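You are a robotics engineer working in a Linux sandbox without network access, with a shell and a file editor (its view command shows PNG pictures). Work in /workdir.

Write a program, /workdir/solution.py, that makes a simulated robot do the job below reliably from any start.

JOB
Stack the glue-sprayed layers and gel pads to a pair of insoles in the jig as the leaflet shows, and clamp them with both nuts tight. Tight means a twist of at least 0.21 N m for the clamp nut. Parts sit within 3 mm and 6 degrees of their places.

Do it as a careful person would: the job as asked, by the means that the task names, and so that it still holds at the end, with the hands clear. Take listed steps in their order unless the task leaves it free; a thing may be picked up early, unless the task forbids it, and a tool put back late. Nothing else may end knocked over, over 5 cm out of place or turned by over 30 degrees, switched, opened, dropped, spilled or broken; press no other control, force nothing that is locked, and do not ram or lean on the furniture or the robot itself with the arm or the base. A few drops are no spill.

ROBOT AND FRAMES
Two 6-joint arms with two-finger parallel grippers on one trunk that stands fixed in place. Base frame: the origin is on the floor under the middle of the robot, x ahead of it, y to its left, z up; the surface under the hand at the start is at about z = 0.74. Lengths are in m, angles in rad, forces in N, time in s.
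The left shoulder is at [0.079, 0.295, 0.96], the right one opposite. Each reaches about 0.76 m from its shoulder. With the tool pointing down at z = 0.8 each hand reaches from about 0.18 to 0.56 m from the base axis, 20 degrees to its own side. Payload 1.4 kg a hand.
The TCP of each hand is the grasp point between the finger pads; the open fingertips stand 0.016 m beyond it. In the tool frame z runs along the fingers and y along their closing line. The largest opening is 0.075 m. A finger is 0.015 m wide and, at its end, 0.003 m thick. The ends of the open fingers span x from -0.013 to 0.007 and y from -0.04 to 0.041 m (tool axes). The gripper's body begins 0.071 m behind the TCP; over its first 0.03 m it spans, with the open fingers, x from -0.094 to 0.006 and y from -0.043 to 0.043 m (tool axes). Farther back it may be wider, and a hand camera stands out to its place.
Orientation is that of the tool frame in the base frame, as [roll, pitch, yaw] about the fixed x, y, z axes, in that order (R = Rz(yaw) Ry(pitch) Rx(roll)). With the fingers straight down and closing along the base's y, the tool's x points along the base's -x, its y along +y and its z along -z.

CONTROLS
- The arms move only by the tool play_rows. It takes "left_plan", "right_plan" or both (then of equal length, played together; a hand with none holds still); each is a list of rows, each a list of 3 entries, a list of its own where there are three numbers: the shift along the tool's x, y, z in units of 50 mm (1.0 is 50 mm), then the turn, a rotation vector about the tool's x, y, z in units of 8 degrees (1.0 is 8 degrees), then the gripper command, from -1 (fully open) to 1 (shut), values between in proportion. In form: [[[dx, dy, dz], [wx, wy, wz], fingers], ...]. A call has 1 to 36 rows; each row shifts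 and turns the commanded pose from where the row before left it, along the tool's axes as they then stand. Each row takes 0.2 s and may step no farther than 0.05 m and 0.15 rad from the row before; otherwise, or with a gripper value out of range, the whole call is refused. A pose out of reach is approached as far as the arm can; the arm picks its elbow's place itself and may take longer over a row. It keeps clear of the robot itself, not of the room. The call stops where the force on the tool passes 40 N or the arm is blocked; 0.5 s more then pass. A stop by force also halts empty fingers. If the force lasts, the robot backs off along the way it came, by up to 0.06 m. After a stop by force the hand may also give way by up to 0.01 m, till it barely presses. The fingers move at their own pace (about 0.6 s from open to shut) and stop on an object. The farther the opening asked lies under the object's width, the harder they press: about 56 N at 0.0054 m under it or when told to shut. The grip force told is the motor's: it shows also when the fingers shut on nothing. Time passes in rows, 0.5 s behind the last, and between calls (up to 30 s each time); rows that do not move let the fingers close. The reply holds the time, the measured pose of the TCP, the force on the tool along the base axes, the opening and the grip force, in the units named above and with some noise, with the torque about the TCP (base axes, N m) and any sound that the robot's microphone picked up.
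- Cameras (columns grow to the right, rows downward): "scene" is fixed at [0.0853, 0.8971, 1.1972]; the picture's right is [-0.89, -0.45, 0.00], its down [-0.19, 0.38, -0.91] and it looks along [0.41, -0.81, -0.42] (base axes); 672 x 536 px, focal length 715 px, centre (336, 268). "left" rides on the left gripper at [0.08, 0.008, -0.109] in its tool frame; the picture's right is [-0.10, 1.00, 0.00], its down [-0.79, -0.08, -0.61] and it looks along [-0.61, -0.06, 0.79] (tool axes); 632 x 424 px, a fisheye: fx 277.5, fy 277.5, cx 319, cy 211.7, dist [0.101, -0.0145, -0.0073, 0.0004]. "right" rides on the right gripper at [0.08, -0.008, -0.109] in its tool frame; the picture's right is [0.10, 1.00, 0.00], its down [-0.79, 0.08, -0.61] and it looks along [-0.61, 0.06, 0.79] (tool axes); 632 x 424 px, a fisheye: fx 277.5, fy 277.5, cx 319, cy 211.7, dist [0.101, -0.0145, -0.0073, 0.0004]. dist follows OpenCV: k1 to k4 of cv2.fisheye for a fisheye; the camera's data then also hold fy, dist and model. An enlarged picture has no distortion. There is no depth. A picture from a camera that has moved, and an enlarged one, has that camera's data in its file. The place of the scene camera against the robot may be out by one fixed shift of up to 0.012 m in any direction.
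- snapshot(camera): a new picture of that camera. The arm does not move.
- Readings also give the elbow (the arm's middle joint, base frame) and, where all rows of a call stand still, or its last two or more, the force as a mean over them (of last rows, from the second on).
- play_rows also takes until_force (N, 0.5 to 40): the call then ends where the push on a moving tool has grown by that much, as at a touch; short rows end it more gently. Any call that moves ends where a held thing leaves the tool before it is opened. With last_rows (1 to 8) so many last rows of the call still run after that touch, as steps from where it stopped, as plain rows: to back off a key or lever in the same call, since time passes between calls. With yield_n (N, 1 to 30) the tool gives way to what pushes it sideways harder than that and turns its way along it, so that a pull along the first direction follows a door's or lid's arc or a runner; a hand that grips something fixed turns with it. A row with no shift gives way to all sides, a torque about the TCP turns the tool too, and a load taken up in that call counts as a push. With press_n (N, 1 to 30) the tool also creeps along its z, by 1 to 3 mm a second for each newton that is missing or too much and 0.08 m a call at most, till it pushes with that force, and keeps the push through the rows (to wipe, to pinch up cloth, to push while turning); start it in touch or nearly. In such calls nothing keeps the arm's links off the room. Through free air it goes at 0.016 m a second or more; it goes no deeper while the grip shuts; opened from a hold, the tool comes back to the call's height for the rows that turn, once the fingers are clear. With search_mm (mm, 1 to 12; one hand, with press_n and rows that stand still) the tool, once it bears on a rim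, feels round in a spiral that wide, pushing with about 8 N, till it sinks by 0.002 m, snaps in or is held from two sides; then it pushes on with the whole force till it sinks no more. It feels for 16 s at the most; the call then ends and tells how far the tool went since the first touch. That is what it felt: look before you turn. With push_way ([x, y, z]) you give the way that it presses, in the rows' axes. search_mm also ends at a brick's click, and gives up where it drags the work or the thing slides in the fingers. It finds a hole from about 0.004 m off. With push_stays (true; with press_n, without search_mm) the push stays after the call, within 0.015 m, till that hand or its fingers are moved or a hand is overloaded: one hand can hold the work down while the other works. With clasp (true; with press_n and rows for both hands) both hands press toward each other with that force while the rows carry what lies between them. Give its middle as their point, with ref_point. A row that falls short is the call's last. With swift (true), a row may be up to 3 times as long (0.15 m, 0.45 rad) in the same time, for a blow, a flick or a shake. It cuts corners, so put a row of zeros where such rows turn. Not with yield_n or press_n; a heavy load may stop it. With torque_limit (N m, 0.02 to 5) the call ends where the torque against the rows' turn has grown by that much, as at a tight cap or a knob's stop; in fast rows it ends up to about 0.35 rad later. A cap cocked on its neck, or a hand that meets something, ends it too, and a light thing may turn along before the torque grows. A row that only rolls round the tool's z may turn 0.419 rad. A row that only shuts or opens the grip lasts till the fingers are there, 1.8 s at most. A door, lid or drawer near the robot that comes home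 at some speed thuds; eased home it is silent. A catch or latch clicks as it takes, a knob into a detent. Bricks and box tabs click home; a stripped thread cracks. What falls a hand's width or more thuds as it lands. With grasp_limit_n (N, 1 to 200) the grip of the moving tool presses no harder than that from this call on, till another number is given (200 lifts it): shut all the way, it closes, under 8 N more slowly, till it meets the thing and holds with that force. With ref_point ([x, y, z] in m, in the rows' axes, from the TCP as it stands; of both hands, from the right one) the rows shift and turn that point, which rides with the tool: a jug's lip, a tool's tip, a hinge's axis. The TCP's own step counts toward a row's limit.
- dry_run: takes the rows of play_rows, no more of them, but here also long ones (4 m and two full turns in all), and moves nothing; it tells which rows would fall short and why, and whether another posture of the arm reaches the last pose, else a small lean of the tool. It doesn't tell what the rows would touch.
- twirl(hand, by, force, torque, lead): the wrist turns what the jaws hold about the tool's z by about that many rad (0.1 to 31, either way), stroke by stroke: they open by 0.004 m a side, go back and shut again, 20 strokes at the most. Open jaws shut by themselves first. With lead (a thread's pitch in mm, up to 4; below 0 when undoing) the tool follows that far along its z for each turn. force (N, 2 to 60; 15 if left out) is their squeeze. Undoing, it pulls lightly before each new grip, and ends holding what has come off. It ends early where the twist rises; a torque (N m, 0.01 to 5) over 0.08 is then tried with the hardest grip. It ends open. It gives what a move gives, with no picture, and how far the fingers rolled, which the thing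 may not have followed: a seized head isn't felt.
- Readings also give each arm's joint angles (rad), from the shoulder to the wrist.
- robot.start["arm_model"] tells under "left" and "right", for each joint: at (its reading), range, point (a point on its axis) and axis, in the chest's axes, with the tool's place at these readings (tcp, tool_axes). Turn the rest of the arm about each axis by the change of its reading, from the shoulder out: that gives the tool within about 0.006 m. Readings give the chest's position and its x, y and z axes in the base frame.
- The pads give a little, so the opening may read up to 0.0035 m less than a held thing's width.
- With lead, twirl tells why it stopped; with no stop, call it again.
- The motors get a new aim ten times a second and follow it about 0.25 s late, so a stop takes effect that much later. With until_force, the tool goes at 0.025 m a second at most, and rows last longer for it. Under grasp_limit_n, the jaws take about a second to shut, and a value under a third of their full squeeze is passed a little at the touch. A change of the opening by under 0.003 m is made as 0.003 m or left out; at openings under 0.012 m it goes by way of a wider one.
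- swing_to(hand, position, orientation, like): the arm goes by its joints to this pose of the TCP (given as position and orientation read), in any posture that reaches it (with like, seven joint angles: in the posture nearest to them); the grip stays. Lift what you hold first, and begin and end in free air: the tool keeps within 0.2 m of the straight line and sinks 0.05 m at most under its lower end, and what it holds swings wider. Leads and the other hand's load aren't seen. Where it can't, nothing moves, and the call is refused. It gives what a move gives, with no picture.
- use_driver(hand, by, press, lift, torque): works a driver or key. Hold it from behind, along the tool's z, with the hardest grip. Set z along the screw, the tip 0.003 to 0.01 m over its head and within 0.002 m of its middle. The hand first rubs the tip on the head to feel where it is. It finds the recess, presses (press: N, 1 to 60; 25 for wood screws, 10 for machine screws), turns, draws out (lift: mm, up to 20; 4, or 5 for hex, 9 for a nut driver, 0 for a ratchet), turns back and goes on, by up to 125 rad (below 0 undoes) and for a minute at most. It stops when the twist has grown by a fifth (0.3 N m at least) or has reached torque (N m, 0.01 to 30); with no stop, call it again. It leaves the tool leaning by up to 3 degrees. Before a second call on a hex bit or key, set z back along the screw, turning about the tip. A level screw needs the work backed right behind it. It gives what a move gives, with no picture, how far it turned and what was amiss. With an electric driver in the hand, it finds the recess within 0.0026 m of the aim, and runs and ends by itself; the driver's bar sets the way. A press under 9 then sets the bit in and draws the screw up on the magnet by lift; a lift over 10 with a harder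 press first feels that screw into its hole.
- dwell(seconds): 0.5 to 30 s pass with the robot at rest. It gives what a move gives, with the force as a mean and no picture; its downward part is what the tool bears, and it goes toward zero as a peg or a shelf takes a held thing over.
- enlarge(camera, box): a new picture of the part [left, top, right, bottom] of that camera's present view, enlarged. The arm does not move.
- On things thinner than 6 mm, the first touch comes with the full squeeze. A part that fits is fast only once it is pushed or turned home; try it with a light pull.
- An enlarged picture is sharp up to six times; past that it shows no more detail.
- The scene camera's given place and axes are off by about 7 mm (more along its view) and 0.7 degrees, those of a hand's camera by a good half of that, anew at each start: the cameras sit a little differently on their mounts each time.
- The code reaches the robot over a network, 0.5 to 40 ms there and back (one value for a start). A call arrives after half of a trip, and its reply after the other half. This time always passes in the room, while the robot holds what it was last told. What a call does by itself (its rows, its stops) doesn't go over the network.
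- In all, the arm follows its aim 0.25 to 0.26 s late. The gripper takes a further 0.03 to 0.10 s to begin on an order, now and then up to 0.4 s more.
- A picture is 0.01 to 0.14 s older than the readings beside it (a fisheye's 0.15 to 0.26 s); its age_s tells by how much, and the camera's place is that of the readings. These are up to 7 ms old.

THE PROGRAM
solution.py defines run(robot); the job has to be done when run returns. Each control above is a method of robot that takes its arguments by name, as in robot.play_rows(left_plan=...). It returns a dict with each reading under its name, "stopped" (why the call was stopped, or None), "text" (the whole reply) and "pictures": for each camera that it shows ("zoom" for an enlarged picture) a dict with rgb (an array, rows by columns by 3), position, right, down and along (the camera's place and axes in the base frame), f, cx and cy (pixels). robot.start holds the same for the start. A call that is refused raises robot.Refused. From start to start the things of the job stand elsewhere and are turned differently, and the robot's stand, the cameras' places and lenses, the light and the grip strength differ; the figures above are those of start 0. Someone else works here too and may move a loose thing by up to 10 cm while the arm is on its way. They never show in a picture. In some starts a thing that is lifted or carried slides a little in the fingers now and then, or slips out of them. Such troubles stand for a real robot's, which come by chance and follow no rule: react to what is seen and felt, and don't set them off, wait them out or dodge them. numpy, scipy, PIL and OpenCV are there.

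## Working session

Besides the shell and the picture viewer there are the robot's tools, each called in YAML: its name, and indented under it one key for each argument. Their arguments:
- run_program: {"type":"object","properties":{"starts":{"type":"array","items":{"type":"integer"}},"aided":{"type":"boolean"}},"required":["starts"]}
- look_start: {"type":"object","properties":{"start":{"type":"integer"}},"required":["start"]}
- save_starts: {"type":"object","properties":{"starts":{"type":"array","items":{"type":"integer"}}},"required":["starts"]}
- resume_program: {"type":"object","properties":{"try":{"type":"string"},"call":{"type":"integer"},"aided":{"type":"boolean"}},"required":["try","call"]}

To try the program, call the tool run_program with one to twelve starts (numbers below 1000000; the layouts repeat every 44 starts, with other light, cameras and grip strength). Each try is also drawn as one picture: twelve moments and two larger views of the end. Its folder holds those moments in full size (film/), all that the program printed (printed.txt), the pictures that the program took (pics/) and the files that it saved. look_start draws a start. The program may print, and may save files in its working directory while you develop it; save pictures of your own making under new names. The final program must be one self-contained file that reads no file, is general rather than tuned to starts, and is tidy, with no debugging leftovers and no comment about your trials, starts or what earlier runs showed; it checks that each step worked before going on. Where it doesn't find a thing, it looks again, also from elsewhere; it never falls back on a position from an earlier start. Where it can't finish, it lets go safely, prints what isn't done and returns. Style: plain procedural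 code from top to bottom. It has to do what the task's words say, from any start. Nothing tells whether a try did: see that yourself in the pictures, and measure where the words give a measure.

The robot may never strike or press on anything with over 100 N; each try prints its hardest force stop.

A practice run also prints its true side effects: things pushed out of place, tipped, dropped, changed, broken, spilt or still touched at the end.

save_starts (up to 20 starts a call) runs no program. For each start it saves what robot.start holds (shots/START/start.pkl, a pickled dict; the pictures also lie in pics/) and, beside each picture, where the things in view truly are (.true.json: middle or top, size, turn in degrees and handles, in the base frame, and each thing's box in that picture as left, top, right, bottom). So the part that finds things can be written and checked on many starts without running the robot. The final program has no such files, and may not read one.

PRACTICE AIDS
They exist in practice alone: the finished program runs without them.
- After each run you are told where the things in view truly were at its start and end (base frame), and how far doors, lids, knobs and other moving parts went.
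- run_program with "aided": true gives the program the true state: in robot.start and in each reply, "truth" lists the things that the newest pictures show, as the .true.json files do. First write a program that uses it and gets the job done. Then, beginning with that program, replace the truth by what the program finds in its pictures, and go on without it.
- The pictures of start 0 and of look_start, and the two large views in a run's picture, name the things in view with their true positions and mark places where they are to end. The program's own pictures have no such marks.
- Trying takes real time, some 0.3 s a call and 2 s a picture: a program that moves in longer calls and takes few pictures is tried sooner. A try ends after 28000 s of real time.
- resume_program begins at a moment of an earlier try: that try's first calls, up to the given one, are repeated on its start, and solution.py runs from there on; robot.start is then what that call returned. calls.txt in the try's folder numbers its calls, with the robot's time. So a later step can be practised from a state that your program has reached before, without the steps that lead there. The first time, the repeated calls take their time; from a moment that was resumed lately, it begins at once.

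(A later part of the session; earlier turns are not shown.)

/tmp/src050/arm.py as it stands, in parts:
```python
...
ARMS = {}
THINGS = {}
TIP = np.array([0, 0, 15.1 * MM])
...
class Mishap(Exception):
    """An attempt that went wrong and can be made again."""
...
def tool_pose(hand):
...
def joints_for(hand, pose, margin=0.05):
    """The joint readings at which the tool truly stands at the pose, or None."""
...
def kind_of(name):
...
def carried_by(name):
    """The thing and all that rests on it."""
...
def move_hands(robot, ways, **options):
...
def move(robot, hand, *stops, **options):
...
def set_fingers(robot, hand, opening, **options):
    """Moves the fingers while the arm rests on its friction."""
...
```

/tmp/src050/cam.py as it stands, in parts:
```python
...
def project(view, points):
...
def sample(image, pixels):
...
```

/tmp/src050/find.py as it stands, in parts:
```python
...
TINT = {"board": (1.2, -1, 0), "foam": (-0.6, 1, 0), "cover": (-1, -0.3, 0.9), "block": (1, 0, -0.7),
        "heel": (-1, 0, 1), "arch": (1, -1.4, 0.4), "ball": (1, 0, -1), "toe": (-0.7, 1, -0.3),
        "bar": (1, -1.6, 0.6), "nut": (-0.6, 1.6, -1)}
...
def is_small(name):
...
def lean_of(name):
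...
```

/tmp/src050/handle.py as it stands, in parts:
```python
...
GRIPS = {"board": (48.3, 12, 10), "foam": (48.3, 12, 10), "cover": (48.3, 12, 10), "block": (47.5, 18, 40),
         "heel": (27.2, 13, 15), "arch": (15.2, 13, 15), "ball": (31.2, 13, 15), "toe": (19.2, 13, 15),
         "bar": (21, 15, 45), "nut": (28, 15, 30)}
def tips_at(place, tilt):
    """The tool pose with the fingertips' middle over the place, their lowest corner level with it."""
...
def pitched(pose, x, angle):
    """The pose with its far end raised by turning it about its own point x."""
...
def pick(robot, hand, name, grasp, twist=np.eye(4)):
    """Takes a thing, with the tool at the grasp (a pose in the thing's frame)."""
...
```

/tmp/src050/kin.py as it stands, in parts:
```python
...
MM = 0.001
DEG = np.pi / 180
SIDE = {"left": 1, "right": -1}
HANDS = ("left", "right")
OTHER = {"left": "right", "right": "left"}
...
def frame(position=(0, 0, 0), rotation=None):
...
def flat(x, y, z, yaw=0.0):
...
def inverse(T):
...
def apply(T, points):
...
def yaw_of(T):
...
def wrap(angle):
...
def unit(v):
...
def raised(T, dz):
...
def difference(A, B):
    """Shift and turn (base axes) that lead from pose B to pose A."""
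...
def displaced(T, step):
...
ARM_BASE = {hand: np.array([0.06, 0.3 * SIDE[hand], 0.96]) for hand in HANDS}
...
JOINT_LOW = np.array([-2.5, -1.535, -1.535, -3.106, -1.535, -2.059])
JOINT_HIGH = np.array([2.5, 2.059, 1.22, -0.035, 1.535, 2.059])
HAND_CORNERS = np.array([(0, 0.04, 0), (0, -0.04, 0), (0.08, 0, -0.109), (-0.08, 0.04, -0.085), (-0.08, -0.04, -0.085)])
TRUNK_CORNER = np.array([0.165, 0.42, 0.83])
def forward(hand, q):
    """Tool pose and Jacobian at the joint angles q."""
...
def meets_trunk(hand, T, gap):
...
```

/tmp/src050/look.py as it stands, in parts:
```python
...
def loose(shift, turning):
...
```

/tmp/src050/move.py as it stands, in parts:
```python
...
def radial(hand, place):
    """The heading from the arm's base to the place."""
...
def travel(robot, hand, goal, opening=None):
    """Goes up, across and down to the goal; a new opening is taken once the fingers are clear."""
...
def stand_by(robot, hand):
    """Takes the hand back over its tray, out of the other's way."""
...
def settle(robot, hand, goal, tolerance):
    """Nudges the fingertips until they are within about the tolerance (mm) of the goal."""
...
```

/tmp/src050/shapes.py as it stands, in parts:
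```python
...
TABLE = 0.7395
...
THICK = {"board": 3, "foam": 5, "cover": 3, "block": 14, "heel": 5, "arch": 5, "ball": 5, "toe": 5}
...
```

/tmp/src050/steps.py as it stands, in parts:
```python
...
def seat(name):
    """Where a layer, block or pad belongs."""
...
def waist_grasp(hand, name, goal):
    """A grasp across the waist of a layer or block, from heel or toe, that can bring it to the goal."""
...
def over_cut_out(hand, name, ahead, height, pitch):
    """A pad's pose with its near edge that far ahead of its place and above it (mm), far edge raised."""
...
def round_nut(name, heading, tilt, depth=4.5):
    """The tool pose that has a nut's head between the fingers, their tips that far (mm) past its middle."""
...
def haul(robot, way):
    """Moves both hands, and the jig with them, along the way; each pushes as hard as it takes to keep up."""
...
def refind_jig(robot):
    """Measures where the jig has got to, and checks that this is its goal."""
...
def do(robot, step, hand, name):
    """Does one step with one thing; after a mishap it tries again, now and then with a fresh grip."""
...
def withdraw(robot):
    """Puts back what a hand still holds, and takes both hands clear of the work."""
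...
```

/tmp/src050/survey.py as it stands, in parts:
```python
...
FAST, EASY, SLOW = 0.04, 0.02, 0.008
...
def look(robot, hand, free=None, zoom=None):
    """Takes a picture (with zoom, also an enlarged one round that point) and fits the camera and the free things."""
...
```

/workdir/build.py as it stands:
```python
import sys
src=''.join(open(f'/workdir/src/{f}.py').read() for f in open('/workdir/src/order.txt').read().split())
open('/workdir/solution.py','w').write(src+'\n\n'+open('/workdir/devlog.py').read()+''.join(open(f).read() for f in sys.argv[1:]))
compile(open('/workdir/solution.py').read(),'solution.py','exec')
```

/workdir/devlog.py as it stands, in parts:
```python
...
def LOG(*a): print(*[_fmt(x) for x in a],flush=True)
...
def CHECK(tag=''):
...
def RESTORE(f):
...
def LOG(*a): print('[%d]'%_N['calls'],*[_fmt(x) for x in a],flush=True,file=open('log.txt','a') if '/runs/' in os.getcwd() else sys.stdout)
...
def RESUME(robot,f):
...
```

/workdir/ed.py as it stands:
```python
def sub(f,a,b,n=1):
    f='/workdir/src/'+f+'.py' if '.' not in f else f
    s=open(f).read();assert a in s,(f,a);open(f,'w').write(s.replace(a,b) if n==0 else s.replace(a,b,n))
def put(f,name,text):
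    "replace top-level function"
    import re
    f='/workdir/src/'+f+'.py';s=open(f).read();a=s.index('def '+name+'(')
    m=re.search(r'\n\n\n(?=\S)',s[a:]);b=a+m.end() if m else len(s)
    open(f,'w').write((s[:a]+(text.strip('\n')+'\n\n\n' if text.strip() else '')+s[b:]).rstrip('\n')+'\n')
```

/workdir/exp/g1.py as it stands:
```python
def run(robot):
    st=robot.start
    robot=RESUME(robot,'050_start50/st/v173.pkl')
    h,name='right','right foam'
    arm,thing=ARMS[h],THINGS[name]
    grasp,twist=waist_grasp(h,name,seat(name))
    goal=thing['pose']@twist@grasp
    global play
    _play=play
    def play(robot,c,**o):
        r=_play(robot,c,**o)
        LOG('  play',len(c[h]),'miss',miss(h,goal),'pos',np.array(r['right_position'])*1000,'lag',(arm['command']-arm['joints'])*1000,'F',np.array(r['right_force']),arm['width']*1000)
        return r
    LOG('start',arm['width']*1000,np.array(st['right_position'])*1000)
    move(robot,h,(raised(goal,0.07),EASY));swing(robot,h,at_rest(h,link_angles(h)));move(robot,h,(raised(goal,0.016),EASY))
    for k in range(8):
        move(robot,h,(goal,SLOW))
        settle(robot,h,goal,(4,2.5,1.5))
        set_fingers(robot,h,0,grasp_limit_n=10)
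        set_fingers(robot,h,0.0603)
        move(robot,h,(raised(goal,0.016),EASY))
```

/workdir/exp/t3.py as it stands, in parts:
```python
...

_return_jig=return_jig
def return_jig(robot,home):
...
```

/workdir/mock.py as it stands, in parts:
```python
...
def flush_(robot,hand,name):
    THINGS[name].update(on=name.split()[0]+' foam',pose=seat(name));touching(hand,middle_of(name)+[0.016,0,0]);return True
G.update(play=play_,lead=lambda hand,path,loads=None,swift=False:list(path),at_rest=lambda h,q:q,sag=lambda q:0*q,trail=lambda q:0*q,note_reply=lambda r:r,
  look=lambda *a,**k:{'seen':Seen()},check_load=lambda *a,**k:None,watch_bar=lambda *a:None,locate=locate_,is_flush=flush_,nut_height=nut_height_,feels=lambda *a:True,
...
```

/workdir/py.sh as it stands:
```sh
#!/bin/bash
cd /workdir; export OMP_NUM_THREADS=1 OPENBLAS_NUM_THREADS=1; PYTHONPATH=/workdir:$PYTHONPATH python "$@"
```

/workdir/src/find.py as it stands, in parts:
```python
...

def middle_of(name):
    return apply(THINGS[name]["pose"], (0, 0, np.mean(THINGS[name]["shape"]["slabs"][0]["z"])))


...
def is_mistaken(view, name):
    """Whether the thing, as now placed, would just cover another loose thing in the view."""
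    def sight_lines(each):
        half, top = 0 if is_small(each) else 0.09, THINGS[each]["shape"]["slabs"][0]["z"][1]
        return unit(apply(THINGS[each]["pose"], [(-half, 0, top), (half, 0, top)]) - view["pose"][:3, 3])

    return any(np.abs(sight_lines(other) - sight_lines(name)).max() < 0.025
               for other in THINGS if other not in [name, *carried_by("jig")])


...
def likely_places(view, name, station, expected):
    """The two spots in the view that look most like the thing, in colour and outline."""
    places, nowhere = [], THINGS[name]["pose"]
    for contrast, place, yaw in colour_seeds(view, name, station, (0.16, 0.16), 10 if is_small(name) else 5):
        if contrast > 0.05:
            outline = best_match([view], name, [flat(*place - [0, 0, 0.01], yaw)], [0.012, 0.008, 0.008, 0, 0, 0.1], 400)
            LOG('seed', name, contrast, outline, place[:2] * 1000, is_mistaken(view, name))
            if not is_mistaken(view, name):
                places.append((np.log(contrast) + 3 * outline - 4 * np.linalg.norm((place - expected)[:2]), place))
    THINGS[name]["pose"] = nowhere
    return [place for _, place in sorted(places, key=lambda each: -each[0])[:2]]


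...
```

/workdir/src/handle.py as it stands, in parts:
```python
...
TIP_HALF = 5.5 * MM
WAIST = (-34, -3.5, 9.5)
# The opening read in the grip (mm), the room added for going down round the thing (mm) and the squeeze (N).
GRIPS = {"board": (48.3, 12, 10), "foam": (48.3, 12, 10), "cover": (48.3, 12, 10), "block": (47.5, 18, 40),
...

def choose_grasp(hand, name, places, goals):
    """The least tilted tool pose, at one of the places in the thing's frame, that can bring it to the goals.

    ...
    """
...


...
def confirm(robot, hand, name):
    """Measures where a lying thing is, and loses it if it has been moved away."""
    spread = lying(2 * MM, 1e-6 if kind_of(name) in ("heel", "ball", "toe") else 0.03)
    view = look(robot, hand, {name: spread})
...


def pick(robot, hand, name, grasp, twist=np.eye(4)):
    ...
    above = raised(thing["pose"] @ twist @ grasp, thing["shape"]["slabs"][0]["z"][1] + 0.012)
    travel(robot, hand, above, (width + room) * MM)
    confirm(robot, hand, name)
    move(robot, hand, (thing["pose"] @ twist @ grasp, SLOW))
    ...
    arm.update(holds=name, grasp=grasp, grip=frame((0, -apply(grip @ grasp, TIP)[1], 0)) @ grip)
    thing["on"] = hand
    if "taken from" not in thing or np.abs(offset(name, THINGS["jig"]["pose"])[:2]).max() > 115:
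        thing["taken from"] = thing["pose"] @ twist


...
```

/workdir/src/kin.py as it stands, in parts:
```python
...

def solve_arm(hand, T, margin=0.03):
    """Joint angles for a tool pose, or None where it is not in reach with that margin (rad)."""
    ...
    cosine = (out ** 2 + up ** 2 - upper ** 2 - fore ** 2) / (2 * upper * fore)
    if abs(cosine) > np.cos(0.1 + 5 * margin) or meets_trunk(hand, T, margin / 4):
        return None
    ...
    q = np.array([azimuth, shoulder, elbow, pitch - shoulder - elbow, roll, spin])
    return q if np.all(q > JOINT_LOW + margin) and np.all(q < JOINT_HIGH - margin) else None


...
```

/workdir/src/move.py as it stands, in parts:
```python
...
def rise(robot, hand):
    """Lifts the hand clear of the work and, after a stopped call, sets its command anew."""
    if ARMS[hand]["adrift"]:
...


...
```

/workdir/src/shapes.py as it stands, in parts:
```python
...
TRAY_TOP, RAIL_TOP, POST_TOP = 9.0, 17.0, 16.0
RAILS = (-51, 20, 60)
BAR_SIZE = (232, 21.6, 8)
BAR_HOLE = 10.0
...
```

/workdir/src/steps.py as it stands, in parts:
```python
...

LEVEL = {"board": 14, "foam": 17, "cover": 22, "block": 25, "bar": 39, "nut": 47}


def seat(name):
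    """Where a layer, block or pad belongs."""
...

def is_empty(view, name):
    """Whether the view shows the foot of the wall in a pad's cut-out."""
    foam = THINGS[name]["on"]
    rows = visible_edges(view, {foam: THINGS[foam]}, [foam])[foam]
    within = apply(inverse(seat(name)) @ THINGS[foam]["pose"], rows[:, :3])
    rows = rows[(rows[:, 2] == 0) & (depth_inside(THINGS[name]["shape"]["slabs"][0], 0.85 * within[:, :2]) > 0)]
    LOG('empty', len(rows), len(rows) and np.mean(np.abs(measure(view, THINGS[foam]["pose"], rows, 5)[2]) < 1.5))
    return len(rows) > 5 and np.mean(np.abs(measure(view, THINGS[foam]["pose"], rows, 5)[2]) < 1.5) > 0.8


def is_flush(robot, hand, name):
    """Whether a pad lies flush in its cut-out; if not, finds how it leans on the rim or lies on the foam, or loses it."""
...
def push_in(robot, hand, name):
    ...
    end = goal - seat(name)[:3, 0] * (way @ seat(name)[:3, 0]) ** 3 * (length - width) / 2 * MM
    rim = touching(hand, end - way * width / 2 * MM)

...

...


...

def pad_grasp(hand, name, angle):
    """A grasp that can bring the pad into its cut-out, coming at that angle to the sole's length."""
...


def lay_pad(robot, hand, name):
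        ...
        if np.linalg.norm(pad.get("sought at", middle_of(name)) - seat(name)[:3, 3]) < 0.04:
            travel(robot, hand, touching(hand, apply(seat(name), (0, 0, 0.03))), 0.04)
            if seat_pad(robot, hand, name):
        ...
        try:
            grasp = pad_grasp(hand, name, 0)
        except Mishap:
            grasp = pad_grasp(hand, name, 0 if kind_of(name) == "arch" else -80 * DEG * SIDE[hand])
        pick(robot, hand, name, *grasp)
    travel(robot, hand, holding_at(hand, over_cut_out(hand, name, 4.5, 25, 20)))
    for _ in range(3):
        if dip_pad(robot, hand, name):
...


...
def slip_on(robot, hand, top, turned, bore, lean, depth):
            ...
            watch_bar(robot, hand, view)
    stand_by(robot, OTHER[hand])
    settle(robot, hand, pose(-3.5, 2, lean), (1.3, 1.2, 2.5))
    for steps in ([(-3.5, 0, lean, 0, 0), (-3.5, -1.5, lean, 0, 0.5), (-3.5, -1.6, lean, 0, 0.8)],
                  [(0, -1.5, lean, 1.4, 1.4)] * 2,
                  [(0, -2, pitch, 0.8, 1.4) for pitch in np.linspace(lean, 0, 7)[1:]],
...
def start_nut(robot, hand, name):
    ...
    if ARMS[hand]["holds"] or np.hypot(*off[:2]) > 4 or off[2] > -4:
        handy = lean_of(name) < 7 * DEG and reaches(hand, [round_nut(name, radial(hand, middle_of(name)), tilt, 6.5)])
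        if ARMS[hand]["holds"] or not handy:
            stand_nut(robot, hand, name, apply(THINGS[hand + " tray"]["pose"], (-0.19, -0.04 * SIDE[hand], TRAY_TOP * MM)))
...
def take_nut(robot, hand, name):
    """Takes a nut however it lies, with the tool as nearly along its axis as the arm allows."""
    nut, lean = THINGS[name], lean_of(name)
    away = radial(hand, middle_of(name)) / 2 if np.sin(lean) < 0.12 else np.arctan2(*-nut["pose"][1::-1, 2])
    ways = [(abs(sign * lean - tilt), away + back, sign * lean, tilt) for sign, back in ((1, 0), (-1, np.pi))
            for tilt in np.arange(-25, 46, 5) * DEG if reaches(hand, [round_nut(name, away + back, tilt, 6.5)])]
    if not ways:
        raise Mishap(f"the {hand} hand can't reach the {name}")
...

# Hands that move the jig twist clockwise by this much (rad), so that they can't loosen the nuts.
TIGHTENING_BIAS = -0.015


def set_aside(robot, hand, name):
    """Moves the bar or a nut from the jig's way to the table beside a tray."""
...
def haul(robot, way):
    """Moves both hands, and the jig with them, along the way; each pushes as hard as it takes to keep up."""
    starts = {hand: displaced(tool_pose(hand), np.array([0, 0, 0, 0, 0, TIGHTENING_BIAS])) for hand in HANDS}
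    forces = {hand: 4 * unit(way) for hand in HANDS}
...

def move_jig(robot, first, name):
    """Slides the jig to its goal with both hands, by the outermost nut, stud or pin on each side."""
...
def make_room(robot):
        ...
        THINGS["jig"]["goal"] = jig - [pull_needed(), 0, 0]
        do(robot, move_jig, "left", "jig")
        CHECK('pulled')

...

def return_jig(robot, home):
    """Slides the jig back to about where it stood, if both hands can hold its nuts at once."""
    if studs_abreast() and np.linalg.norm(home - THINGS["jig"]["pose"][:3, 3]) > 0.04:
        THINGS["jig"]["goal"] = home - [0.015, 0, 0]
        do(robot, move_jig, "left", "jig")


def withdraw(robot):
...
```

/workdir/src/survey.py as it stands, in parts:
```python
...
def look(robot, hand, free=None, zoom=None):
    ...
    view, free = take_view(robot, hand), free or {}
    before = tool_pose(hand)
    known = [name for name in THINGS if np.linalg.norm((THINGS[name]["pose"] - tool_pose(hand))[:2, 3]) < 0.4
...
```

```bash
cd /workdir; cat > /tmp/e.py <<'EOF'
from ed import *
# trunk check on the read pose
sub('kin','''    if abs(cosine) > np.cos(0.1 + 5 * margin) or meets_trunk(hand, T, margin / 4):''','''    if abs(cosine) > np.cos(0.1 + 5 * margin):''')
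sub('kin','''    return q if np.all(q > JOINT_LOW + margin) and np.all(q < JOINT_HIGH - margin) else None''','''    return q if within_limits(q, margin) else None''')
sub('kin','''def solve_arm(''','''def within_limits(q, margin):
    return np.all(q > JOINT_LOW + margin) and np.all(q < JOINT_HIGH - margin)


def solve_arm(''')
sub('arm','''    return q if np.all(q > JOINT_LOW + margin) and np.all(q < JOINT_HIGH - margin) else None''','''    return q if within_limits(q, margin) and not meets_trunk(hand, forward(hand, q)[0], margin / 4) else None''')
sub('shapes','RAILS = (-51, 20, 60)\n','')
# finding
sub('find','''               for other in THINGS if other not in [name, *carried_by("jig")])''','''               for other in THINGS if other not in [name, *carried_by("jig")] and kind_of(other) != "tray")''')
sub('find','''        if contrast > 0.05:''','''        if contrast > 0.05 and np.linalg.norm((place - ARM_BASE[view["hand"]])[:2]) < 0.69:''')
sub('find','''def middle_of(''','''def is_round(name):
    return is_small(name) and kind_of(name) != "arch"


def middle_of(''')
sub('handle','''1e-6 if kind_of(name) in ("heel", "ball", "toe") else 0.03''','''1e-6 if is_round(name) and kind_of(name) != "nut" else 0.03''')
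sub('handle','''WAIST = (-34, -3.5, 9.5)
''','''# Where the sides of a sole are parallel: x and y (mm) and their direction (degrees).
WAIST, HEEL = (-34, -3.5, 9.5), (-60, -7, 5.5)
''')
put('handle','reaches','''
def reaches(hand, poses, margin=0.07):
    """Whether the hand gets to these poses from above."""
    return all(joints_for(hand, raised(pose, dz), margin) is not None for pose in poses for dz in (0, 0.05))


def least_tilted(hand, place, way, least=0):
    """The least tilted tool pose with the fingertips at the place, from which the hand can go on along the way."""
    for margin in (0.07, 0.04):
        for tilt in np.arange(least, 48, 2) * DEG:
            pose = tips_at(place, tilt)
            if reaches(hand, [pose, frame(way) @ pose], margin):
                return pose
    raise Mishap(f"the {hand} hand doesn't reach {np.round(place[:3, 3], 3)}")


def obstacles(name):
    """Points (x, y, z, radius) on the pins and the upper rims of all else that is near a thing."""
    rows = []
    for thing in [THINGS[other] for other in THINGS if other != name]:
        for x, y, radius, z0, z1 in thing["shape"]["rods"]:
            rows += [[*apply(thing["pose"], (x, y, z)), radius] for z in np.arange(z1 - radius, z0, -3 * MM)]
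        for part in thing["shape"]["slabs"]:
            rows += [[*point, -1.5 * MM] for point in apply(thing["pose"], part["points"] + [0, 0, part["z"][1]])]
    rows = np.array(rows)
    return rows[np.linalg.norm(rows[:, :3] - middle_of(name), axis=1) < 0.13]


def snag(name, tool, others):
    """How deep (mm) the fingers, opened round the thing with the tool there, would run into the obstacles."""
    width, room, _ = GRIPS[kind_of(name)]
    x, y, z = (apply(inverse(tool), others[:, :3]) - TIP).T / MM
    depths = np.min([-z, 5.5 - x, x + 5.5 - 0.9 * z, np.abs(y) - width / 2 - 3,
                     (width + room) / 2 + 3 - 0.27 * z - np.abs(y)], axis=0)
    return np.max(depths + others[:, 3] / MM, initial=0)
''')
put('handle','choose_grasp','''
def awkwardness(hand, name, tool, others):
    """What speaks against taking a thing with the tool there, in degrees of tilt.

    That is a snag for the fingers, a nearly straight elbow, or an earlier miss from about the same pose.
    """
    q = joints_for(hand, tool, 0.04)
    if q is None:
        return np.inf
    tried = sum(np.linalg.norm(difference(tool, pose) / loose(0.015, 0.2)) < 1 for pose in THINGS[name].get("tried", []))
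    return 20 * snag(name, tool, others) + 25 * max(-0.63 - q[2], 0) + 20 * tried


def choose_grasp(hand, name, places, goals):
    """The handiest tool pose, at one of the places in the thing's frame, that can bring it to the goals.

    Also returns the twist that the closing fingers give the thing where they can't stand square to it.
    """
    others, choices = obstacles(name), []
    for rank, place in enumerate(places):
        pivot, step, price = (np.eye(4), 25, 15) if is_round(name) else (place, 6, 50)
        for count in range(-3, 4):
            twist = pivot @ flat(0, 0, 0, count * step * DEG) @ inverse(pivot)
            for tilt in range(0, 48, 2):
                grasp = tips_at(place, tilt * DEG)
                cost = awkwardness(hand, name, THINGS[name]["pose"] @ twist @ grasp, others)
                choices.append((cost + tilt + price * abs(count) + 35 * (rank // 2), grasp, twist))
    choices.sort(key=lambda choice: choice[0])
    for margin in (0.07, 0.04):
        for cost, grasp, twist in choices:
            if reaches(hand, [pose @ grasp for pose in [THINGS[name]["pose"] @ twist, *goals]], margin):
                LOG('grasp', name, np.arccos(-grasp[2, 2]) / DEG, yaw_of(twist) / DEG, apply(grasp, TIP)[0] / MM, cost)
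                return grasp, twist
    raise Mishap(f"the {hand} hand can't reach the {name} and its place")
''')
sub('handle','''    travel(robot, hand, above, (width + room) * MM)
''','''    thing.setdefault("tried", []).append(thing["pose"] @ twist @ grasp)
    travel(robot, hand, above, (width + room) * MM)
''')
sub('handle','''    thing["on"] = hand
''','''    thing.update(on=hand, tried=[])
''')
put('steps','waist_grasp','''
def sole_grasp(hand, name, goal):
    """A grasp across the waist or heel of a layer or block, from either end, that can bring it to the goal."""
    side, kind = name.split()
    spots = np.multiply([WAIST, HEEL], (MM, SIDE[side] * MM, SIDE[side] * DEG))
    height = 4 if kind == "block" else THICK[kind] - 6.5 if THINGS[name]["on"] == side + " tray" else -1.5
    places = [flat(x, y, height * MM, yaw + back) for x, y, yaw in spots for back in (0, np.pi)]
    goals = [frame((0.008, 0, 0)) @ pitched(goal, WAIST[0] * MM, tip * DEG) for tip in (-4, 4)]
    return choose_grasp(hand, name, places, goals)
''')
sub('steps','waist_grasp(','sole_grasp(',0)
put('steps','touching','''
def touching(hand, name, point):
    """A tool pose with the fingertips on a point by a pad's cut-out, turned as for laying the pad."""
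    return least_tilted(hand, flat(*point, THINGS[name]["turn"] or radial(hand, point) / 2), (0.012, 0, 0))
''')
sub('steps','touching(hand, end','touching(hand, name, end')
sub('steps','touching(hand, apply','touching(hand, name, apply')
put('steps','is_empty','''
def is_empty(view, name):
    """Whether a pad's cut-out shows its dark far wall, and not the pad's colour."""
    rim = THINGS[name]["shape"]["slabs"][0]
    to_eye = unit((apply(inverse(seat(name)), view["pose"][:3, 3]) - rim["points"]) * [1, 1, 0])
    far = rim["points"][np.cross(to_eye, rim["along"])[:, 2] < -0.8]
    spots = apply(seat(name), [share * far + [0, 0, z * MM] for share, z in ((1, 2.5), (1, 8), (0.2, 5))])
    wall, foam, middle = np.median(np.log(sample(view["smooth"], project(view, spots)) + 12), axis=1)
    LOG('empty', np.mean(foam - wall), (middle - foam) @ TINT[kind_of(name)])
    return np.mean(foam - wall) > 0.5 and (middle - foam) @ TINT[kind_of(name)] < PAD_TINT[kind_of(name)]
''')
sub('steps','''"bar": 39, "nut": 47}
''','''"bar": 39, "nut": 47}
# How far a pad's tint is at least above the foam's where there is no glare.
PAD_TINT = {"heel": 0.5, "arch": 0.45, "ball": 0.7, "toe": 0.15}
''')
put('steps','pad_grasp','''
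def pad_grasp(hand, name):
    """A grasp that can bring the pad into its cut-out: along the sole, or else, with a round pad, across it."""
    for THINGS[name]["turn"] in np.array([0, -80, -60, -100] if is_round(name) else [0]) * SIDE[hand] * DEG:
        goals = [over_cut_out(hand, name, ahead, 0, pitch) for ahead, pitch in ((10, 14), (10, 20), (-5, 22))]
        place = flat(2.5 * MM, 0, 1.2 * MM)
        if any(reaches(hand, [goal @ tips_at(place, tilt * DEG) for goal in goals]) for tilt in range(0, 48, 2)):
            break
    return choose_grasp(hand, name, [place], goals)
''')
sub('steps','''        try:
            grasp = pad_grasp(hand, name, 0)
        except Mishap:
            grasp = pad_grasp(hand, name, 0 if kind_of(name) == "arch" else -80 * DEG * SIDE[hand])
        pick(robot, hand, name, *grasp)
''','''        pick(robot, hand, name, *pad_grasp(hand, name))
''')
sub('steps','np.array([0, -80, -60, -100]','np.array([0, -65, -95, -80]')
# nuts
sub('steps','''        handy = lean_of(name) < 7 * DEG and reaches(hand, [round_nut(name, radial(hand, middle_of(name)), tilt, 6.5)])
        if ARMS[hand]["holds"] or not handy:''','''        tool = round_nut(name, radial(hand, middle_of(name)), tilt, 6.5)
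        handy = reaches(hand, [tool]) and awkwardness(hand, name, tool, obstacles(name)) < 30
        if ARMS[hand]["holds"] or lean_of(name) > 7 * DEG or not handy:''')
sub('steps','''    nut, lean = THINGS[name], lean_of(name)
    away = radial(hand, middle_of(name)) / 2 if np.sin(lean) < 0.12 else np.arctan2(*-nut["pose"][1::-1, 2])
    ways = [(abs(sign * lean - tilt), away + back, sign * lean, tilt) for sign, back in ((1, 0), (-1, np.pi))
            for tilt in np.arange(-25, 46, 5) * DEG if reaches(hand, [round_nut(name, away + back, tilt, 6.5)])]
''','''    nut, lean, others, ways = THINGS[name], lean_of(name), obstacles(name), []
    level = np.sin(lean) < 0.12
    away = radial(hand, middle_of(name)) / 2 if level else np.arctan2(*-nut["pose"][1::-1, 2])
    for aside in np.arange(-180, 180, 30 if level else 180) * DEG:
        for tilt in np.arange(-25, 46, 5) * DEG:
            tool, pitch = round_nut(name, away + aside, tilt, 6.5), lean * np.sign(np.cos(aside))
            if reaches(hand, [tool]):
                cost = abs(pitch - tilt) / DEG + 20 * abs(np.sin(aside)) + awkwardness(hand, name, tool, others)
                ways.append((cost, away + aside, pitch, tilt))
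''')
# jig
sub('steps','''# Hands that move the jig twist clockwise by this much (rad), so that they can't loosen the nuts.
TIGHTENING_BIAS = -0.015


''','')
sub('steps','''displaced(tool_pose(hand), np.array([0, 0, 0, 0, 0, TIGHTENING_BIAS]))''','tool_pose(hand)')
put('steps','move_jig','''
def pull_jig(robot, first, name):
    """Draws the empty jig to its goal with both hands, by the outermost stud or pin on each side."""
    jig, rods = THINGS[name], THINGS[name]["shape"]["rods"]
    way = jig["goal"] - jig["pose"][:3, 3]
    for hand in (first, OTHER[first]):
        tops = apply(jig["pose"], rods[:, [0, 1, 4]])
        spot = tops[np.argmax(tops @ [-0.2, SIDE[hand], 0])] - [0, 0, 0.014]
        grasp = inverse(jig["pose"]) @ least_tilted(hand, flat(*spot, radial(hand, spot)), way)
        travel(robot, hand, raised(jig["pose"] @ grasp, 0.025), 0.03)
        look(robot, hand)
        move(robot, hand, (jig["pose"] @ grasp, SLOW))
        settle(robot, hand, jig["pose"] @ grasp, (2, 2, 2))
        set_fingers(robot, hand, 0, grasp_limit_n=35)
        LOG('GRIP rod', ARMS[hand]["width"] * 1000)
        if ARMS[hand]["width"] < 2 * MM:
            raise Mishap("the fingers missed the jig")
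    haul(robot, way)
    for hand in HANDS:
        set_fingers(robot, hand, 0.03)
    refind_jig(robot)


def push_jig(robot, first, name):
    """Pushes the clamped jig to its goal by the near edge of its plate, with the sides of both hands' shut fingers."""
    jig = THINGS[name]
    way = jig["goal"] - jig["pose"][:3, 3] + [0.003, 0, 0]
    for hand in (first, OTHER[first]):
        square = flat(*jig["pose"][:3, 3], wrap(4 * yaw_of(jig["pose"])) / 4)
        edge = square @ flat(-0.122, 0.09 * SIDE[hand], 5 * MM, -70 * DEG * SIDE[hand])
        pose = least_tilted(hand, edge, way + [0.015, 0, 0], 24)
        behind = frame((-0.012, 0, 0)) @ pose
        travel(robot, hand, raised(behind, 0.025), 0)
        look(robot, hand)
        move(robot, hand, (behind, SLOW), (pose, SLOW))
        settle(robot, hand, pose, (3, 5, 1.5))
    haul(robot, way)
    move_hands(robot, {hand: [(frame((-0.015, 0, 0.003)) @ tool_pose(hand), SLOW)] for hand in HANDS})
    refind_jig(robot)
''')
sub('steps','''        do(robot, move_jig, "left", "jig")
        CHECK''','''        do(robot, pull_jig, "left", "jig")
        CHECK''')
put('steps','return_jig','''
def return_jig(robot, home):
    """Slides the jig back to about where it stood."""
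    if np.linalg.norm(home - THINGS["jig"]["pose"][:3, 3]) > 0.04:
        THINGS["jig"]["goal"] = home - [0.015, 0, 0]
        do(robot, push_jig, "left", "jig")
''')
sub('steps','''            stand_by(robot, OTHER[hand])
            if ARMS[hand]["holds"] and attempt''','''            stand_by(robot, OTHER[hand])
            for arm in ARMS.values():
                arm["adrift"] = True
            if ARMS[hand]["holds"] and attempt''')
sub('move','''"""Lifts the hand clear of the work and, after a stopped call, sets its command anew."""''','''"""Lifts the hand clear of the work; a command that may have drifted from its record is first set anew."""''')
EOF
PYTHONPATH=. python /tmp/e.py; sed -i "s/touching(hand,middle_of/touching(hand,name,middle_of/; s/if a\[0\]=='grasp': tilts.append.*/if a[0]=='grasp': tilts.append('%s%s%d%s%s%s'%(a[1][0],a[1].split()[-1][:2],round(a[2]),'\/%d'%round(a[3]) if round(a[3]) else '','H' if a[4]<-50 else '','(%d)'%a[5] if a[5]>a[2]+6 else ''))/; s/^G.update(play=play_,/G.update(swing=lambda r,h,q:ARMS[h].update(adrift=False),play=play_,/" mock.py; time ./py.sh mock.py "[0]" "[(0.545,0.06),(0.595,0.01),(0.595,-0.09),(0.495,0.01),(0.645,-0.04),(0.645,0.06)]" v;  ./py.sh mock.py "[180]" "[(0.465,-0.09)]" v;  ./py.sh mock.py "[-94]" "[(0.576,0.01)]" v
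```

```text
0.545 0.06 0 ok [   0. -113.   77.] [  8. -63. 127.] bba6 lbo8 rbo12 lfo8 rfo10 lar0 rar0 lhe0 rhe0 lto2 rto16 lba0 rba8 lco12 rco10 lbl0 rbl6/6H(91) bba26
0.595 0.01 0 ok [   8. -118.   72.] [  8. -70. 120.] bba14 lbo20 rbo20 lfo18 rfo18 lar0 rar0 lhe2 rhe0 lto12 rto14 lba4 rba6 lco20 rco20 lbl6 rbl10 bba26
0.595 -0.09 0 ok [  12. -130.   60.] [  0. -80. 110.] bba30 lbo28 rbo18 lfo20 rfo20 lar2 rar0 lhe0 rhe8 lto20 rto4 lba12 rba0 lco18 rco26 lbl16/-12(116) rbl0 bba32
0.495 0.01 0 ok [   8. -118.   72.] [  8. -70. 120.] lbo4 rbo6 lfo4 rfo8 lar0 rar0 lhe0 rhe0 lto12 rto14 lba4 rba6 lco4 rco8 lbl6 rbl8 bba24
0.645 -0.04 0 ok [ 24. -98.  47.] [  8. -76. 114.] bba32 lbo34 rbo30 lfo30 rfo30 lar4 rar0 lhe10 rhe14 lto22 rto12 lba14 rba4 lco30 rco32 lbl12H(47) rbl6 bba34
0.645 0.06 0 ok [   8. -112.   78.] [ 28. -41.  99.] bba28 lbo30 rbo36 lfo30 rfo30 lar2 rar6 lhe16 rhe10 lto12 rto24 lba2 rba16 lco34 rco30 lbl4 rbl16/6H(103) bba40
0.465 -0.09 180 FAIL ["the left hand doesn't reach [0.223 0.    0.744]", "the jig isn't in place"] [   0. -140.   50.] [  0. -74. 116.] bba2 lbo0 lbo36H(71) rbo0 rbo0 lfo0 lfo36H(71) rfo0 rfo0 lar8 rar0 lhe16 rhe0 lto0 rto0 lba0 rba0 lco0 lco36H(71) rco0 rco0 lbl36 rbl0 bba2
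0.576 0.01 -94 ok [ 40. -98.  32.] [  0. -44. 146.] bba10 lbo16 rbo16 rbo4 lfo14 rfo14 rfo4 lar0 rar0 lhe0 rhe0 lto10 rto0 lba4 rba0 lco16 rco16 rco4 lbl6 rbl4 bba12
real	0m55.052s
user	0m54.925s
sys	0m0.092s
```

```bash
cd /workdir; cat > /tmp/e.py <<'EOF'
from ed import *
sub('handle','''        pivot, step, price = (np.eye(4), 25, 15) if is_round(name) else (place, 6, 50)''','''        pivot, step = (np.eye(4), 25) if is_round(name) else (place, 6)''')
sub('handle','price * abs(count) + 35 * (rank // 2)','16 * abs(count) + 55 * (rank // 2)')
sub('steps','''        edge = square @ flat(-0.122, 0.09 * SIDE[hand], 5 * MM, -70 * DEG * SIDE[hand])''','''        inward = np.interp(square[0, 3], (0.37, 0.45), (90, 70)) * DEG
        edge = square @ flat(-0.122, 0.09 * SIDE[hand], 5 * MM, -inward * SIDE[hand])''')
EOF
PYTHONPATH=. python /tmp/e.py; (./py.sh mock.py "[0]" "[(0.545,0.06),(0.595,-0.09),(0.645,-0.04)]" v &  ./py.sh mock.py "[180]" "[(0.465,-0.09),(0.565,0.06)]" v &  ./py.sh mock.py "[-94,90]" "[(0.576,0.01)]" v; wait); for s in 66 61 44 60; do grep "checkpoint.* nut" runs/050_start$s/log.txt | tail -1; done;  grep "checkpoint.* nut" runs/049_start20/log.txt | tail -1; cat exp/g1.py
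```

```text
0.576 0.01 -94 ok [ 40. -98.  32.] [  0. -44. 146.] bba10 lbo16 rbo16 rbo4 lfo14 rfo14 rfo4 lar0 rar0 lhe0 rhe0 lto10 rto0 lba4 rba0 lco16 rco16 rco4 lbl6 rbl4 bba12
0.576 0.01 90 ok [ 32. -92.  28.] [  0. -44. 146.] bba10 lbo16 lbo0 rbo16 lfo14 lfo0 rfo14 lar0 rar0 lhe0 rhe0 lto0 rto14 lba0 rba8 lco16 lco0 rco16 lbl0 rbl10 bba12
0.545 0.06 0 ok [   0. -113.   77.] [  8. -63. 127.] bba6 lbo8 rbo12 lfo8 rfo10 lar0 rar0 lhe0 rhe0 lto2 rto16 lba0 rba8 lco12 rco10 lbl0 rbl12/12(44) bba26
0.595 -0.09 0 ok [  12. -130.   60.] [  0. -80. 110.] bba30 lbo28 rbo18 lfo20 rfo20 lar2 rar0 lhe0 rhe8 lto20 rto4 lba12 rba0 lco18 rco26 lbl16/-12(48) rbl0 bba32
0.645 -0.04 0 ok [ 24. -98.  47.] [  8. -76. 114.] bba32 lbo34 rbo30 lfo30 rfo30 lar4 rar0 lhe10 rhe14 lto22 rto12 lba14 rba4 lco30 rco32 lbl18/-6(34) rbl6 bba34
0.465 -0.09 180 FAIL ["the left hand doesn't reach [0.223 0.    0.744]", "the jig isn't in place"] [   0. -140.   50.] [  0. -74. 116.] bba2 lbo0 lbo34/-6(50) rbo0 rbo0 lfo0 lfo34/-6(50) rfo0 rfo0 lar8 rar0 lhe16 rhe0 lto0 rto0 lba0 rba0 lco0 lco34/-6(50) rco0 rco0 lbl36 rbl0 bba2
0.565 0.06 180 ok [   0. -115.   75.] [  0. -61. 129.] bba8 lbo12 lbo14 rbo18 rbo44 lfo12 lfo14 rfo12 rfo44 lar0 rar18 lhe4 rhe26 lto0 rto0 lba0 rba8 lco16 lco14 rco12 rco44 lbl14 rbl46 bba18
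[777] === checkpoint left nut clock 1469.00 real 2904 cpu 76
[937] === checkpoint left nut clock 1731.20 real 3209 cpu 108
[802] === checkpoint left nut clock 1515.70 real 2796 cpu 78
[916] === checkpoint right nut clock 1737.50 real 3336 cpu 98
[910] === checkpoint right nut clock 1839.70 real 3254 cpu 131
def run(robot):
    st=robot.start
    robot=RESUME(robot,'050_start50/st/v173.pkl')
    h,name='right','right foam'
    arm,thing=ARMS[h],THINGS[name]
    grasp,twist=waist_grasp(h,name,seat(name))
    goal=thing['pose']@twist@grasp
    global play
    _play=play
    def play(robot,c,**o):
        r=_play(robot,c,**o)
        LOG('  play',len(c[h]),'miss',miss(h,goal),'pos',np.array(r['right_position'])*1000,'lag',(arm['command']-arm['joints'])*1000,'F',np.array(r['right_force']),arm['width']*1000)
        return r
    LOG('start',arm['width']*1000,np.array(st['right_position'])*1000)
    move(robot,h,(raised(goal,0.07),EASY));swing(robot,h,at_rest(h,link_angles(h)));move(robot,h,(raised(goal,0.016),EASY))
    for k in range(8):
        move(robot,h,(goal,SLOW))
        settle(robot,h,goal,(4,2.5,1.5))
        set_fingers(robot,h,0,grasp_limit_n=10)
        set_fingers(robot,h,0.0603)
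        move(robot,h,(raised(goal,0.016),EASY))
```

```bash
cd /workdir; cat > /tmp/e.py <<'EOF'
from ed import *
sub('steps','(0.37, 0.45), (90, 70))','(0.35, 0.43), (110, 70))')
EOF
PYTHONPATH=. python /tmp/e.py; ./py.sh mock.py "[180]" "[(0.465,-0.09)]"; cat > exp/p1.py <<'EOF'
def run(robot):
    st=robot.start;p=np.array(st['left_position'])
    import glob
    best=None
    for f in ['050_start66/st/c777.pkl','050_start61/st/c937.pkl','050_start60/st/c916.pkl','049_start20/st/c910.pkl']:
        RESTORE('/workdir/runs/'+f);d=sum(np.linalg.norm(forward(h,ARMS[h]['joints'])[0][:3,3]-st[h+'_position']) for h in HANDS)
        if best is None or d<best[0]: best=(d,f)
    import glob
    RESTORE(sorted(glob.glob('/workdir/runs/'+best[1].split('/')[0]+'/st/c*'))[0]);home=THINGS['jig']['pose'][:3,3]
    robot=RESUME(robot,best[1]);LOG('resume',best)
    try: return_jig(robot,home)
    except Exception as e: LOG('failed',repr(e))
    withdraw(robot)
EOF
python build.py exp/p1.py
```

```text
0.465 -0.09 180 FAIL ["the left hand doesn't reach [0.223 0.    0.744]", "the jig isn't in place"] [   0. -140.   50.] [  0. -74. 116.] 
```

```bash
cd /workdir; cat > /tmp/d.py <<'EOF'
from dev import *
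RESTORE('runs/049_start20/st/c910.pkl');print(THINGS['jig']['pose'][:3,3])
for h in HANDS:
  for a in (70,90,110,125):
    for t in (24,34,44):
        T=tips_at(flat(0.223,-0.09+0.09*SIDE[h],TABLE+0.005,-a*DEG*SIDE[h]),t*DEG)
        print(h,a,t,solve_arm(h,T,0.04) is not None,np.linalg.norm(np.maximum(np.abs(apply(T,HAND_CORNERS))-TRUNK_CORNER,0),axis=1))
EOF
./py.sh /tmp/d.py; cp runs/049_start20/film.png pics/a.png; ls runs/049_start20/film
```

```text
[ 0.346 -0.083  0.739]
left 70 24 True [0.093 0.018 0.016 0.114 0.051]
left 70 34 True [0.093 0.018 0.012 0.109 0.051]
left 70 44 True [0.092 0.017 0.009 0.102 0.049]
left 90 24 True [0.098 0.018 0.058 0.106 0.045]
left 90 34 True [0.098 0.018 0.058 0.108 0.049]
left 90 44 True [0.098 0.018 0.058 0.108 0.049]
left 110 24 True [0.098 0.023 0.1   0.094 0.042]
left 110 34 True [0.098 0.023 0.104 0.103 0.048]
left 110 44 True [0.099 0.024 0.107 0.11  0.052]
left 125 24 True [0.094 0.029 0.129 0.083 0.041]
left 125 34 True [0.096 0.03  0.136 0.096 0.049]
left 125 44 True [0.097 0.031 0.14  0.108 0.056]
right 70 24 False [0.018 0.093 0.016 0.051 0.114]
right 70 34 False [0.018 0.093 0.012 0.051 0.109]
right 70 44 False [0.017 0.092 0.009 0.049 0.102]
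right 90 24 False [0.018 0.098 0.058 0.045 0.106]
right 90 34 False [0.018 0.098 0.058 0.049 0.108]
right 90 44 False [0.018 0.098 0.058 0.049 0.108]
right 110 24 True [0.023 0.098 0.1   0.042 0.094]
right 110 34 True [0.023 0.098 0.104 0.048 0.103]
right 110 44 True [0.024 0.099 0.107 0.052 0.11 ]
right 125 24 True [0.029 0.094 0.129 0.041 0.083]
right 125 34 True [0.03  0.096 0.136 0.049 0.096]
right 125 44 False [0.031 0.097 0.14  0.056 0.108]
00_0s.png
01_57s.png
02_105s.png
03_190s.png
04_311s.png
05_435s.png
06_671s.png
07_873s.png
08_1085s.png
09_1337s.png
10_1568s.png
11_1901s.png
```

resume_program:
  try: "050_start66"
  call: 777

```text
start 66: the program ran to its end; ended at 1600 s after 53 calls; force stops 0; side effects: none; picture: runs/054_start66/film.png
truly, at the start (base frame, m): lay-up jig middle [0.595, 0.01, 0.772], turned -90.0 degrees; left-foot fibre board middle [0.627, 0.209, 0.758], turned -91.0 degrees; left-foot cut-out foam layer middle [0.629, 0.309, 0.759], turned -91.0 degrees; left-foot top cover middle [0.63, 0.409, 0.758], turned -91.0 degrees; left-foot press block middle [0.465, 0.256, 0.756], turned -1.0 degrees; heel gel pad middle [0.502, 0.43, 0.758], turned -91.0 degrees; arch gel pad middle [0.434, 0.441, 0.758], turned -91.0 degrees; ball gel pad middle [0.429, 0.391, 0.758], turned -91.0 degrees; toe gel pad middle [0.498, 0.383, 0.758], turned -91.0 degrees; right-foot fibre board middle [0.617, -0.212, 0.758], turned -95.0 degrees; right-foot cut-out foam layer middle [0.609, -0.312, 0.759], turned -95.0 degrees; right-foot top cover middle [0.601, -0.412, 0.758], turned -95.0 degrees; right-foot press block middle [0.452, -0.244, 0.756], turned 175.0 degrees; heel gel pad middle [0.472, -0.42, 0.758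], turned -95.0 degrees; arch gel pad middle [0.403, -0.425, 0.758], turned -95.0 degrees; ball gel pad middle [0.402, -0.375, 0.758], turned -95.0 degrees
truly, at the end (base frame, m): lay-up jig middle [0.585, 0.017, 0.772], turned -90.0 degrees; left-foot fibre board middle [0.584, 0.069, 0.755], turned -89.0 degrees; left-foot cut-out foam layer middle [0.584, 0.069, 0.759], turned -89.0 degrees; left-foot top cover middle [0.584, 0.069, 0.763], turned -90.0 degrees; left-foot press block middle [0.584, 0.069, 0.772], turned -89.0 degrees; right-foot fibre board middle [0.585, -0.035, 0.755], turned -89.0 degrees; right-foot cut-out foam layer middle [0.585, -0.035, 0.759], turned -90.0 degrees; right-foot top cover middle [0.585, -0.036, 0.763], turned -90.0 degrees; right-foot press block middle [0.585, -0.036, 0.772], turned -90.0 degrees; clamp bar middle [0.585, 0.016, 0.783], turned -90.0 degrees; clamp nut middle [0.585, 0.12, 0.795], turned -10.0 degrees; clamp nut middle [0.586, -0.086, 0.795], turned -33.0 degrees; left-foot layer board middle [0.562, 0.304, 0.748], turned -91.0 degrees; right-foot layer board middle [0.544, -0.301, 0.748], turned -95.0 degrees; work t-shirt middle [0.753, 0.631, 0.788], its own corners (two of the hem, then the upper outer ends) [[0.761, 0.537, 0.748], [0.734, 0.642, 0.746], [0.882, 0.551, 0.756], [0.693, 0.562, 0.745]], the middle of its top edge [0.785, 0.742, 0.748], 12% lying open; lay-up leaflet middle [0.847, -0.068, 0.873], turned -91.0 degrees
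Trying again: the jig hasn't come along
```

```bash
cd /workdir; grep -v look runs/054_start66/log.txt | cut -c1-200
```

```text
[777] resume 0.00/050_start66/st/c777.pkl
[782] settled 0 [0.9 0.3 0.8]
[786] settled 0 [0.9 1.0 0.8]
[787] haul left [15.5 0.3 -0.4] [4.0 0.0 0.0] [-11.0 2.6 4.0] 0.03 -0.36 0.00
[787] haul right [12.8 -0.4 -0.7] [4.0 0.0 0.0] [-9.9 -1.9 3.9] 0.07 0.88 0.00
[788] haul left [31.4 0.8 -0.8] [5.5 0.1 -0.0] [-14.5 2.2 8.2] -0.02 -0.19 0.00
[788] haul right [28.7 -0.3 -0.9] [5.3 -0.0 -0.1] [-14.5 -2.4 6.1] 0.07 1.41 0.00
[789] haul left [6.5 0.0 -1.4] [8.7 0.1 -0.1] [-13.1 1.5 3.6] -0.06 -0.36 0.00
[789] haul right [3.6 -1.9 -2.0] [8.2 -0.0 -0.2] [-13.7 -2.7 2.5] 0.04 0.73 0.00
[790] haul left [5.1 1.0 -2.2] [9.3 0.1 -0.3] [-13.0 1.9 1.0] 0.00 -0.58 0.00
[790] haul right [1.7 -1.7 -2.7] [8.5 -0.2 -0.4] [-11.8 -2.0 1.2] 0.00 0.92 0.00
[791] haul left [0.3 1.7 -2.6] [9.8 0.2 -0.5] [-13.5 1.9 2.0] -0.07 -0.39 0.00
[791] haul right [-3.2 -2.2 -2.8] [8.7 -0.4 -0.6] [-11.9 -2.3 2.3] 0.05 0.61 0.00
[792] haul left [14.3 2.1 -1.4] [9.9 0.4 -0.7] [-17.8 1.8 6.2] -0.07 -0.38 0.00
[792] haul right [-59.7 -9.1 -26.2] [8.4 -0.6 -0.9] [-4.8 -2.1 1.8] -0.04 -1.53 0.00
[793] haul left [30.4 2.5 -1.8] [11.3 0.6 -0.9] [-22.4 2.6 6.8] -0.06 -0.16 0.00
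[793] haul right [-18.6 5.0 -9.3] [2.4 -1.5 -2.0] [-5.8 -1.6 4.6] -0.04 -0.99 0.00
[794] haul left [43.6 2.8 -2.3] [14.0 0.9 -1.1] [-26.9 0.9 8.1] -0.12 -0.16 0.00
[794] haul right [-6.8 5.0 -9.1] [0.5 -1.0 -2.0] [-5.3 -2.2 7.8] -0.07 -0.87 0.00
[795] haul left [44.0 3.2 -2.5] [14.0 1.2 -1.3] [-24.7 1.4 8.4] -0.15 -0.25 0.00
[795] haul right [-7.0 5.5 -9.0] [-0.1 -0.5 -2.0] [-1.0 -2.7 9.3] -0.05 -0.86 0.00
[803] JIG AT [566 27.8] 4.67 399/0.70
[803] MISHAP the jig hasn't come along
[810] settled 0 [0.1 -0.3 0.2]
[814] settled 0 [-0.1 0.7 0.7]
[815] haul left [12.5 -0.5 -0.9] [4.0 -0.4 0.0] [-10.4 2.6 4.2] 0.04 0.04 0.00
[815] haul right [10.4 -0.6 0.3] [4.0 -0.4 0.0] [-10.5 -1.5 1.6] 0.04 0.76 0.00
[816] haul left [27.4 -2.0 -1.4] [5.2 -0.5 -0.1] [-14.9 3.5 5.7] -0.03 0.25 0.00
[816] haul right [25.1 -2.0 0.7] [5.0 -0.5 0.0] [-13.2 -1.7 3.0] 0.04 1.15 0.00
[817] haul left [24.6 -0.8 -2.1] [8.0 -0.7 -0.2] [-16.3 4.7 7.2] -0.08 -0.04 0.00
[817] haul right [21.0 -0.5 0.1] [7.5 -0.7 0.1] [-14.5 -3.1 3.3] 0.15 1.13 0.00
[818] haul left [10.3 1.5 -2.2] [10.4 -0.8 -0.4] [-15.2 1.7 3.1] -0.08 -0.35 0.00
[818] haul right [6.1 1.6 -0.5] [9.6 -0.8 0.1] [-14.0 -1.7 1.6] 0.13 0.24 0.00
[825] JIG AT [606 30.0] 5.30 449/0.72
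[825] === checkpoint jig clock 1589.70 real 2644 cpu 5
```

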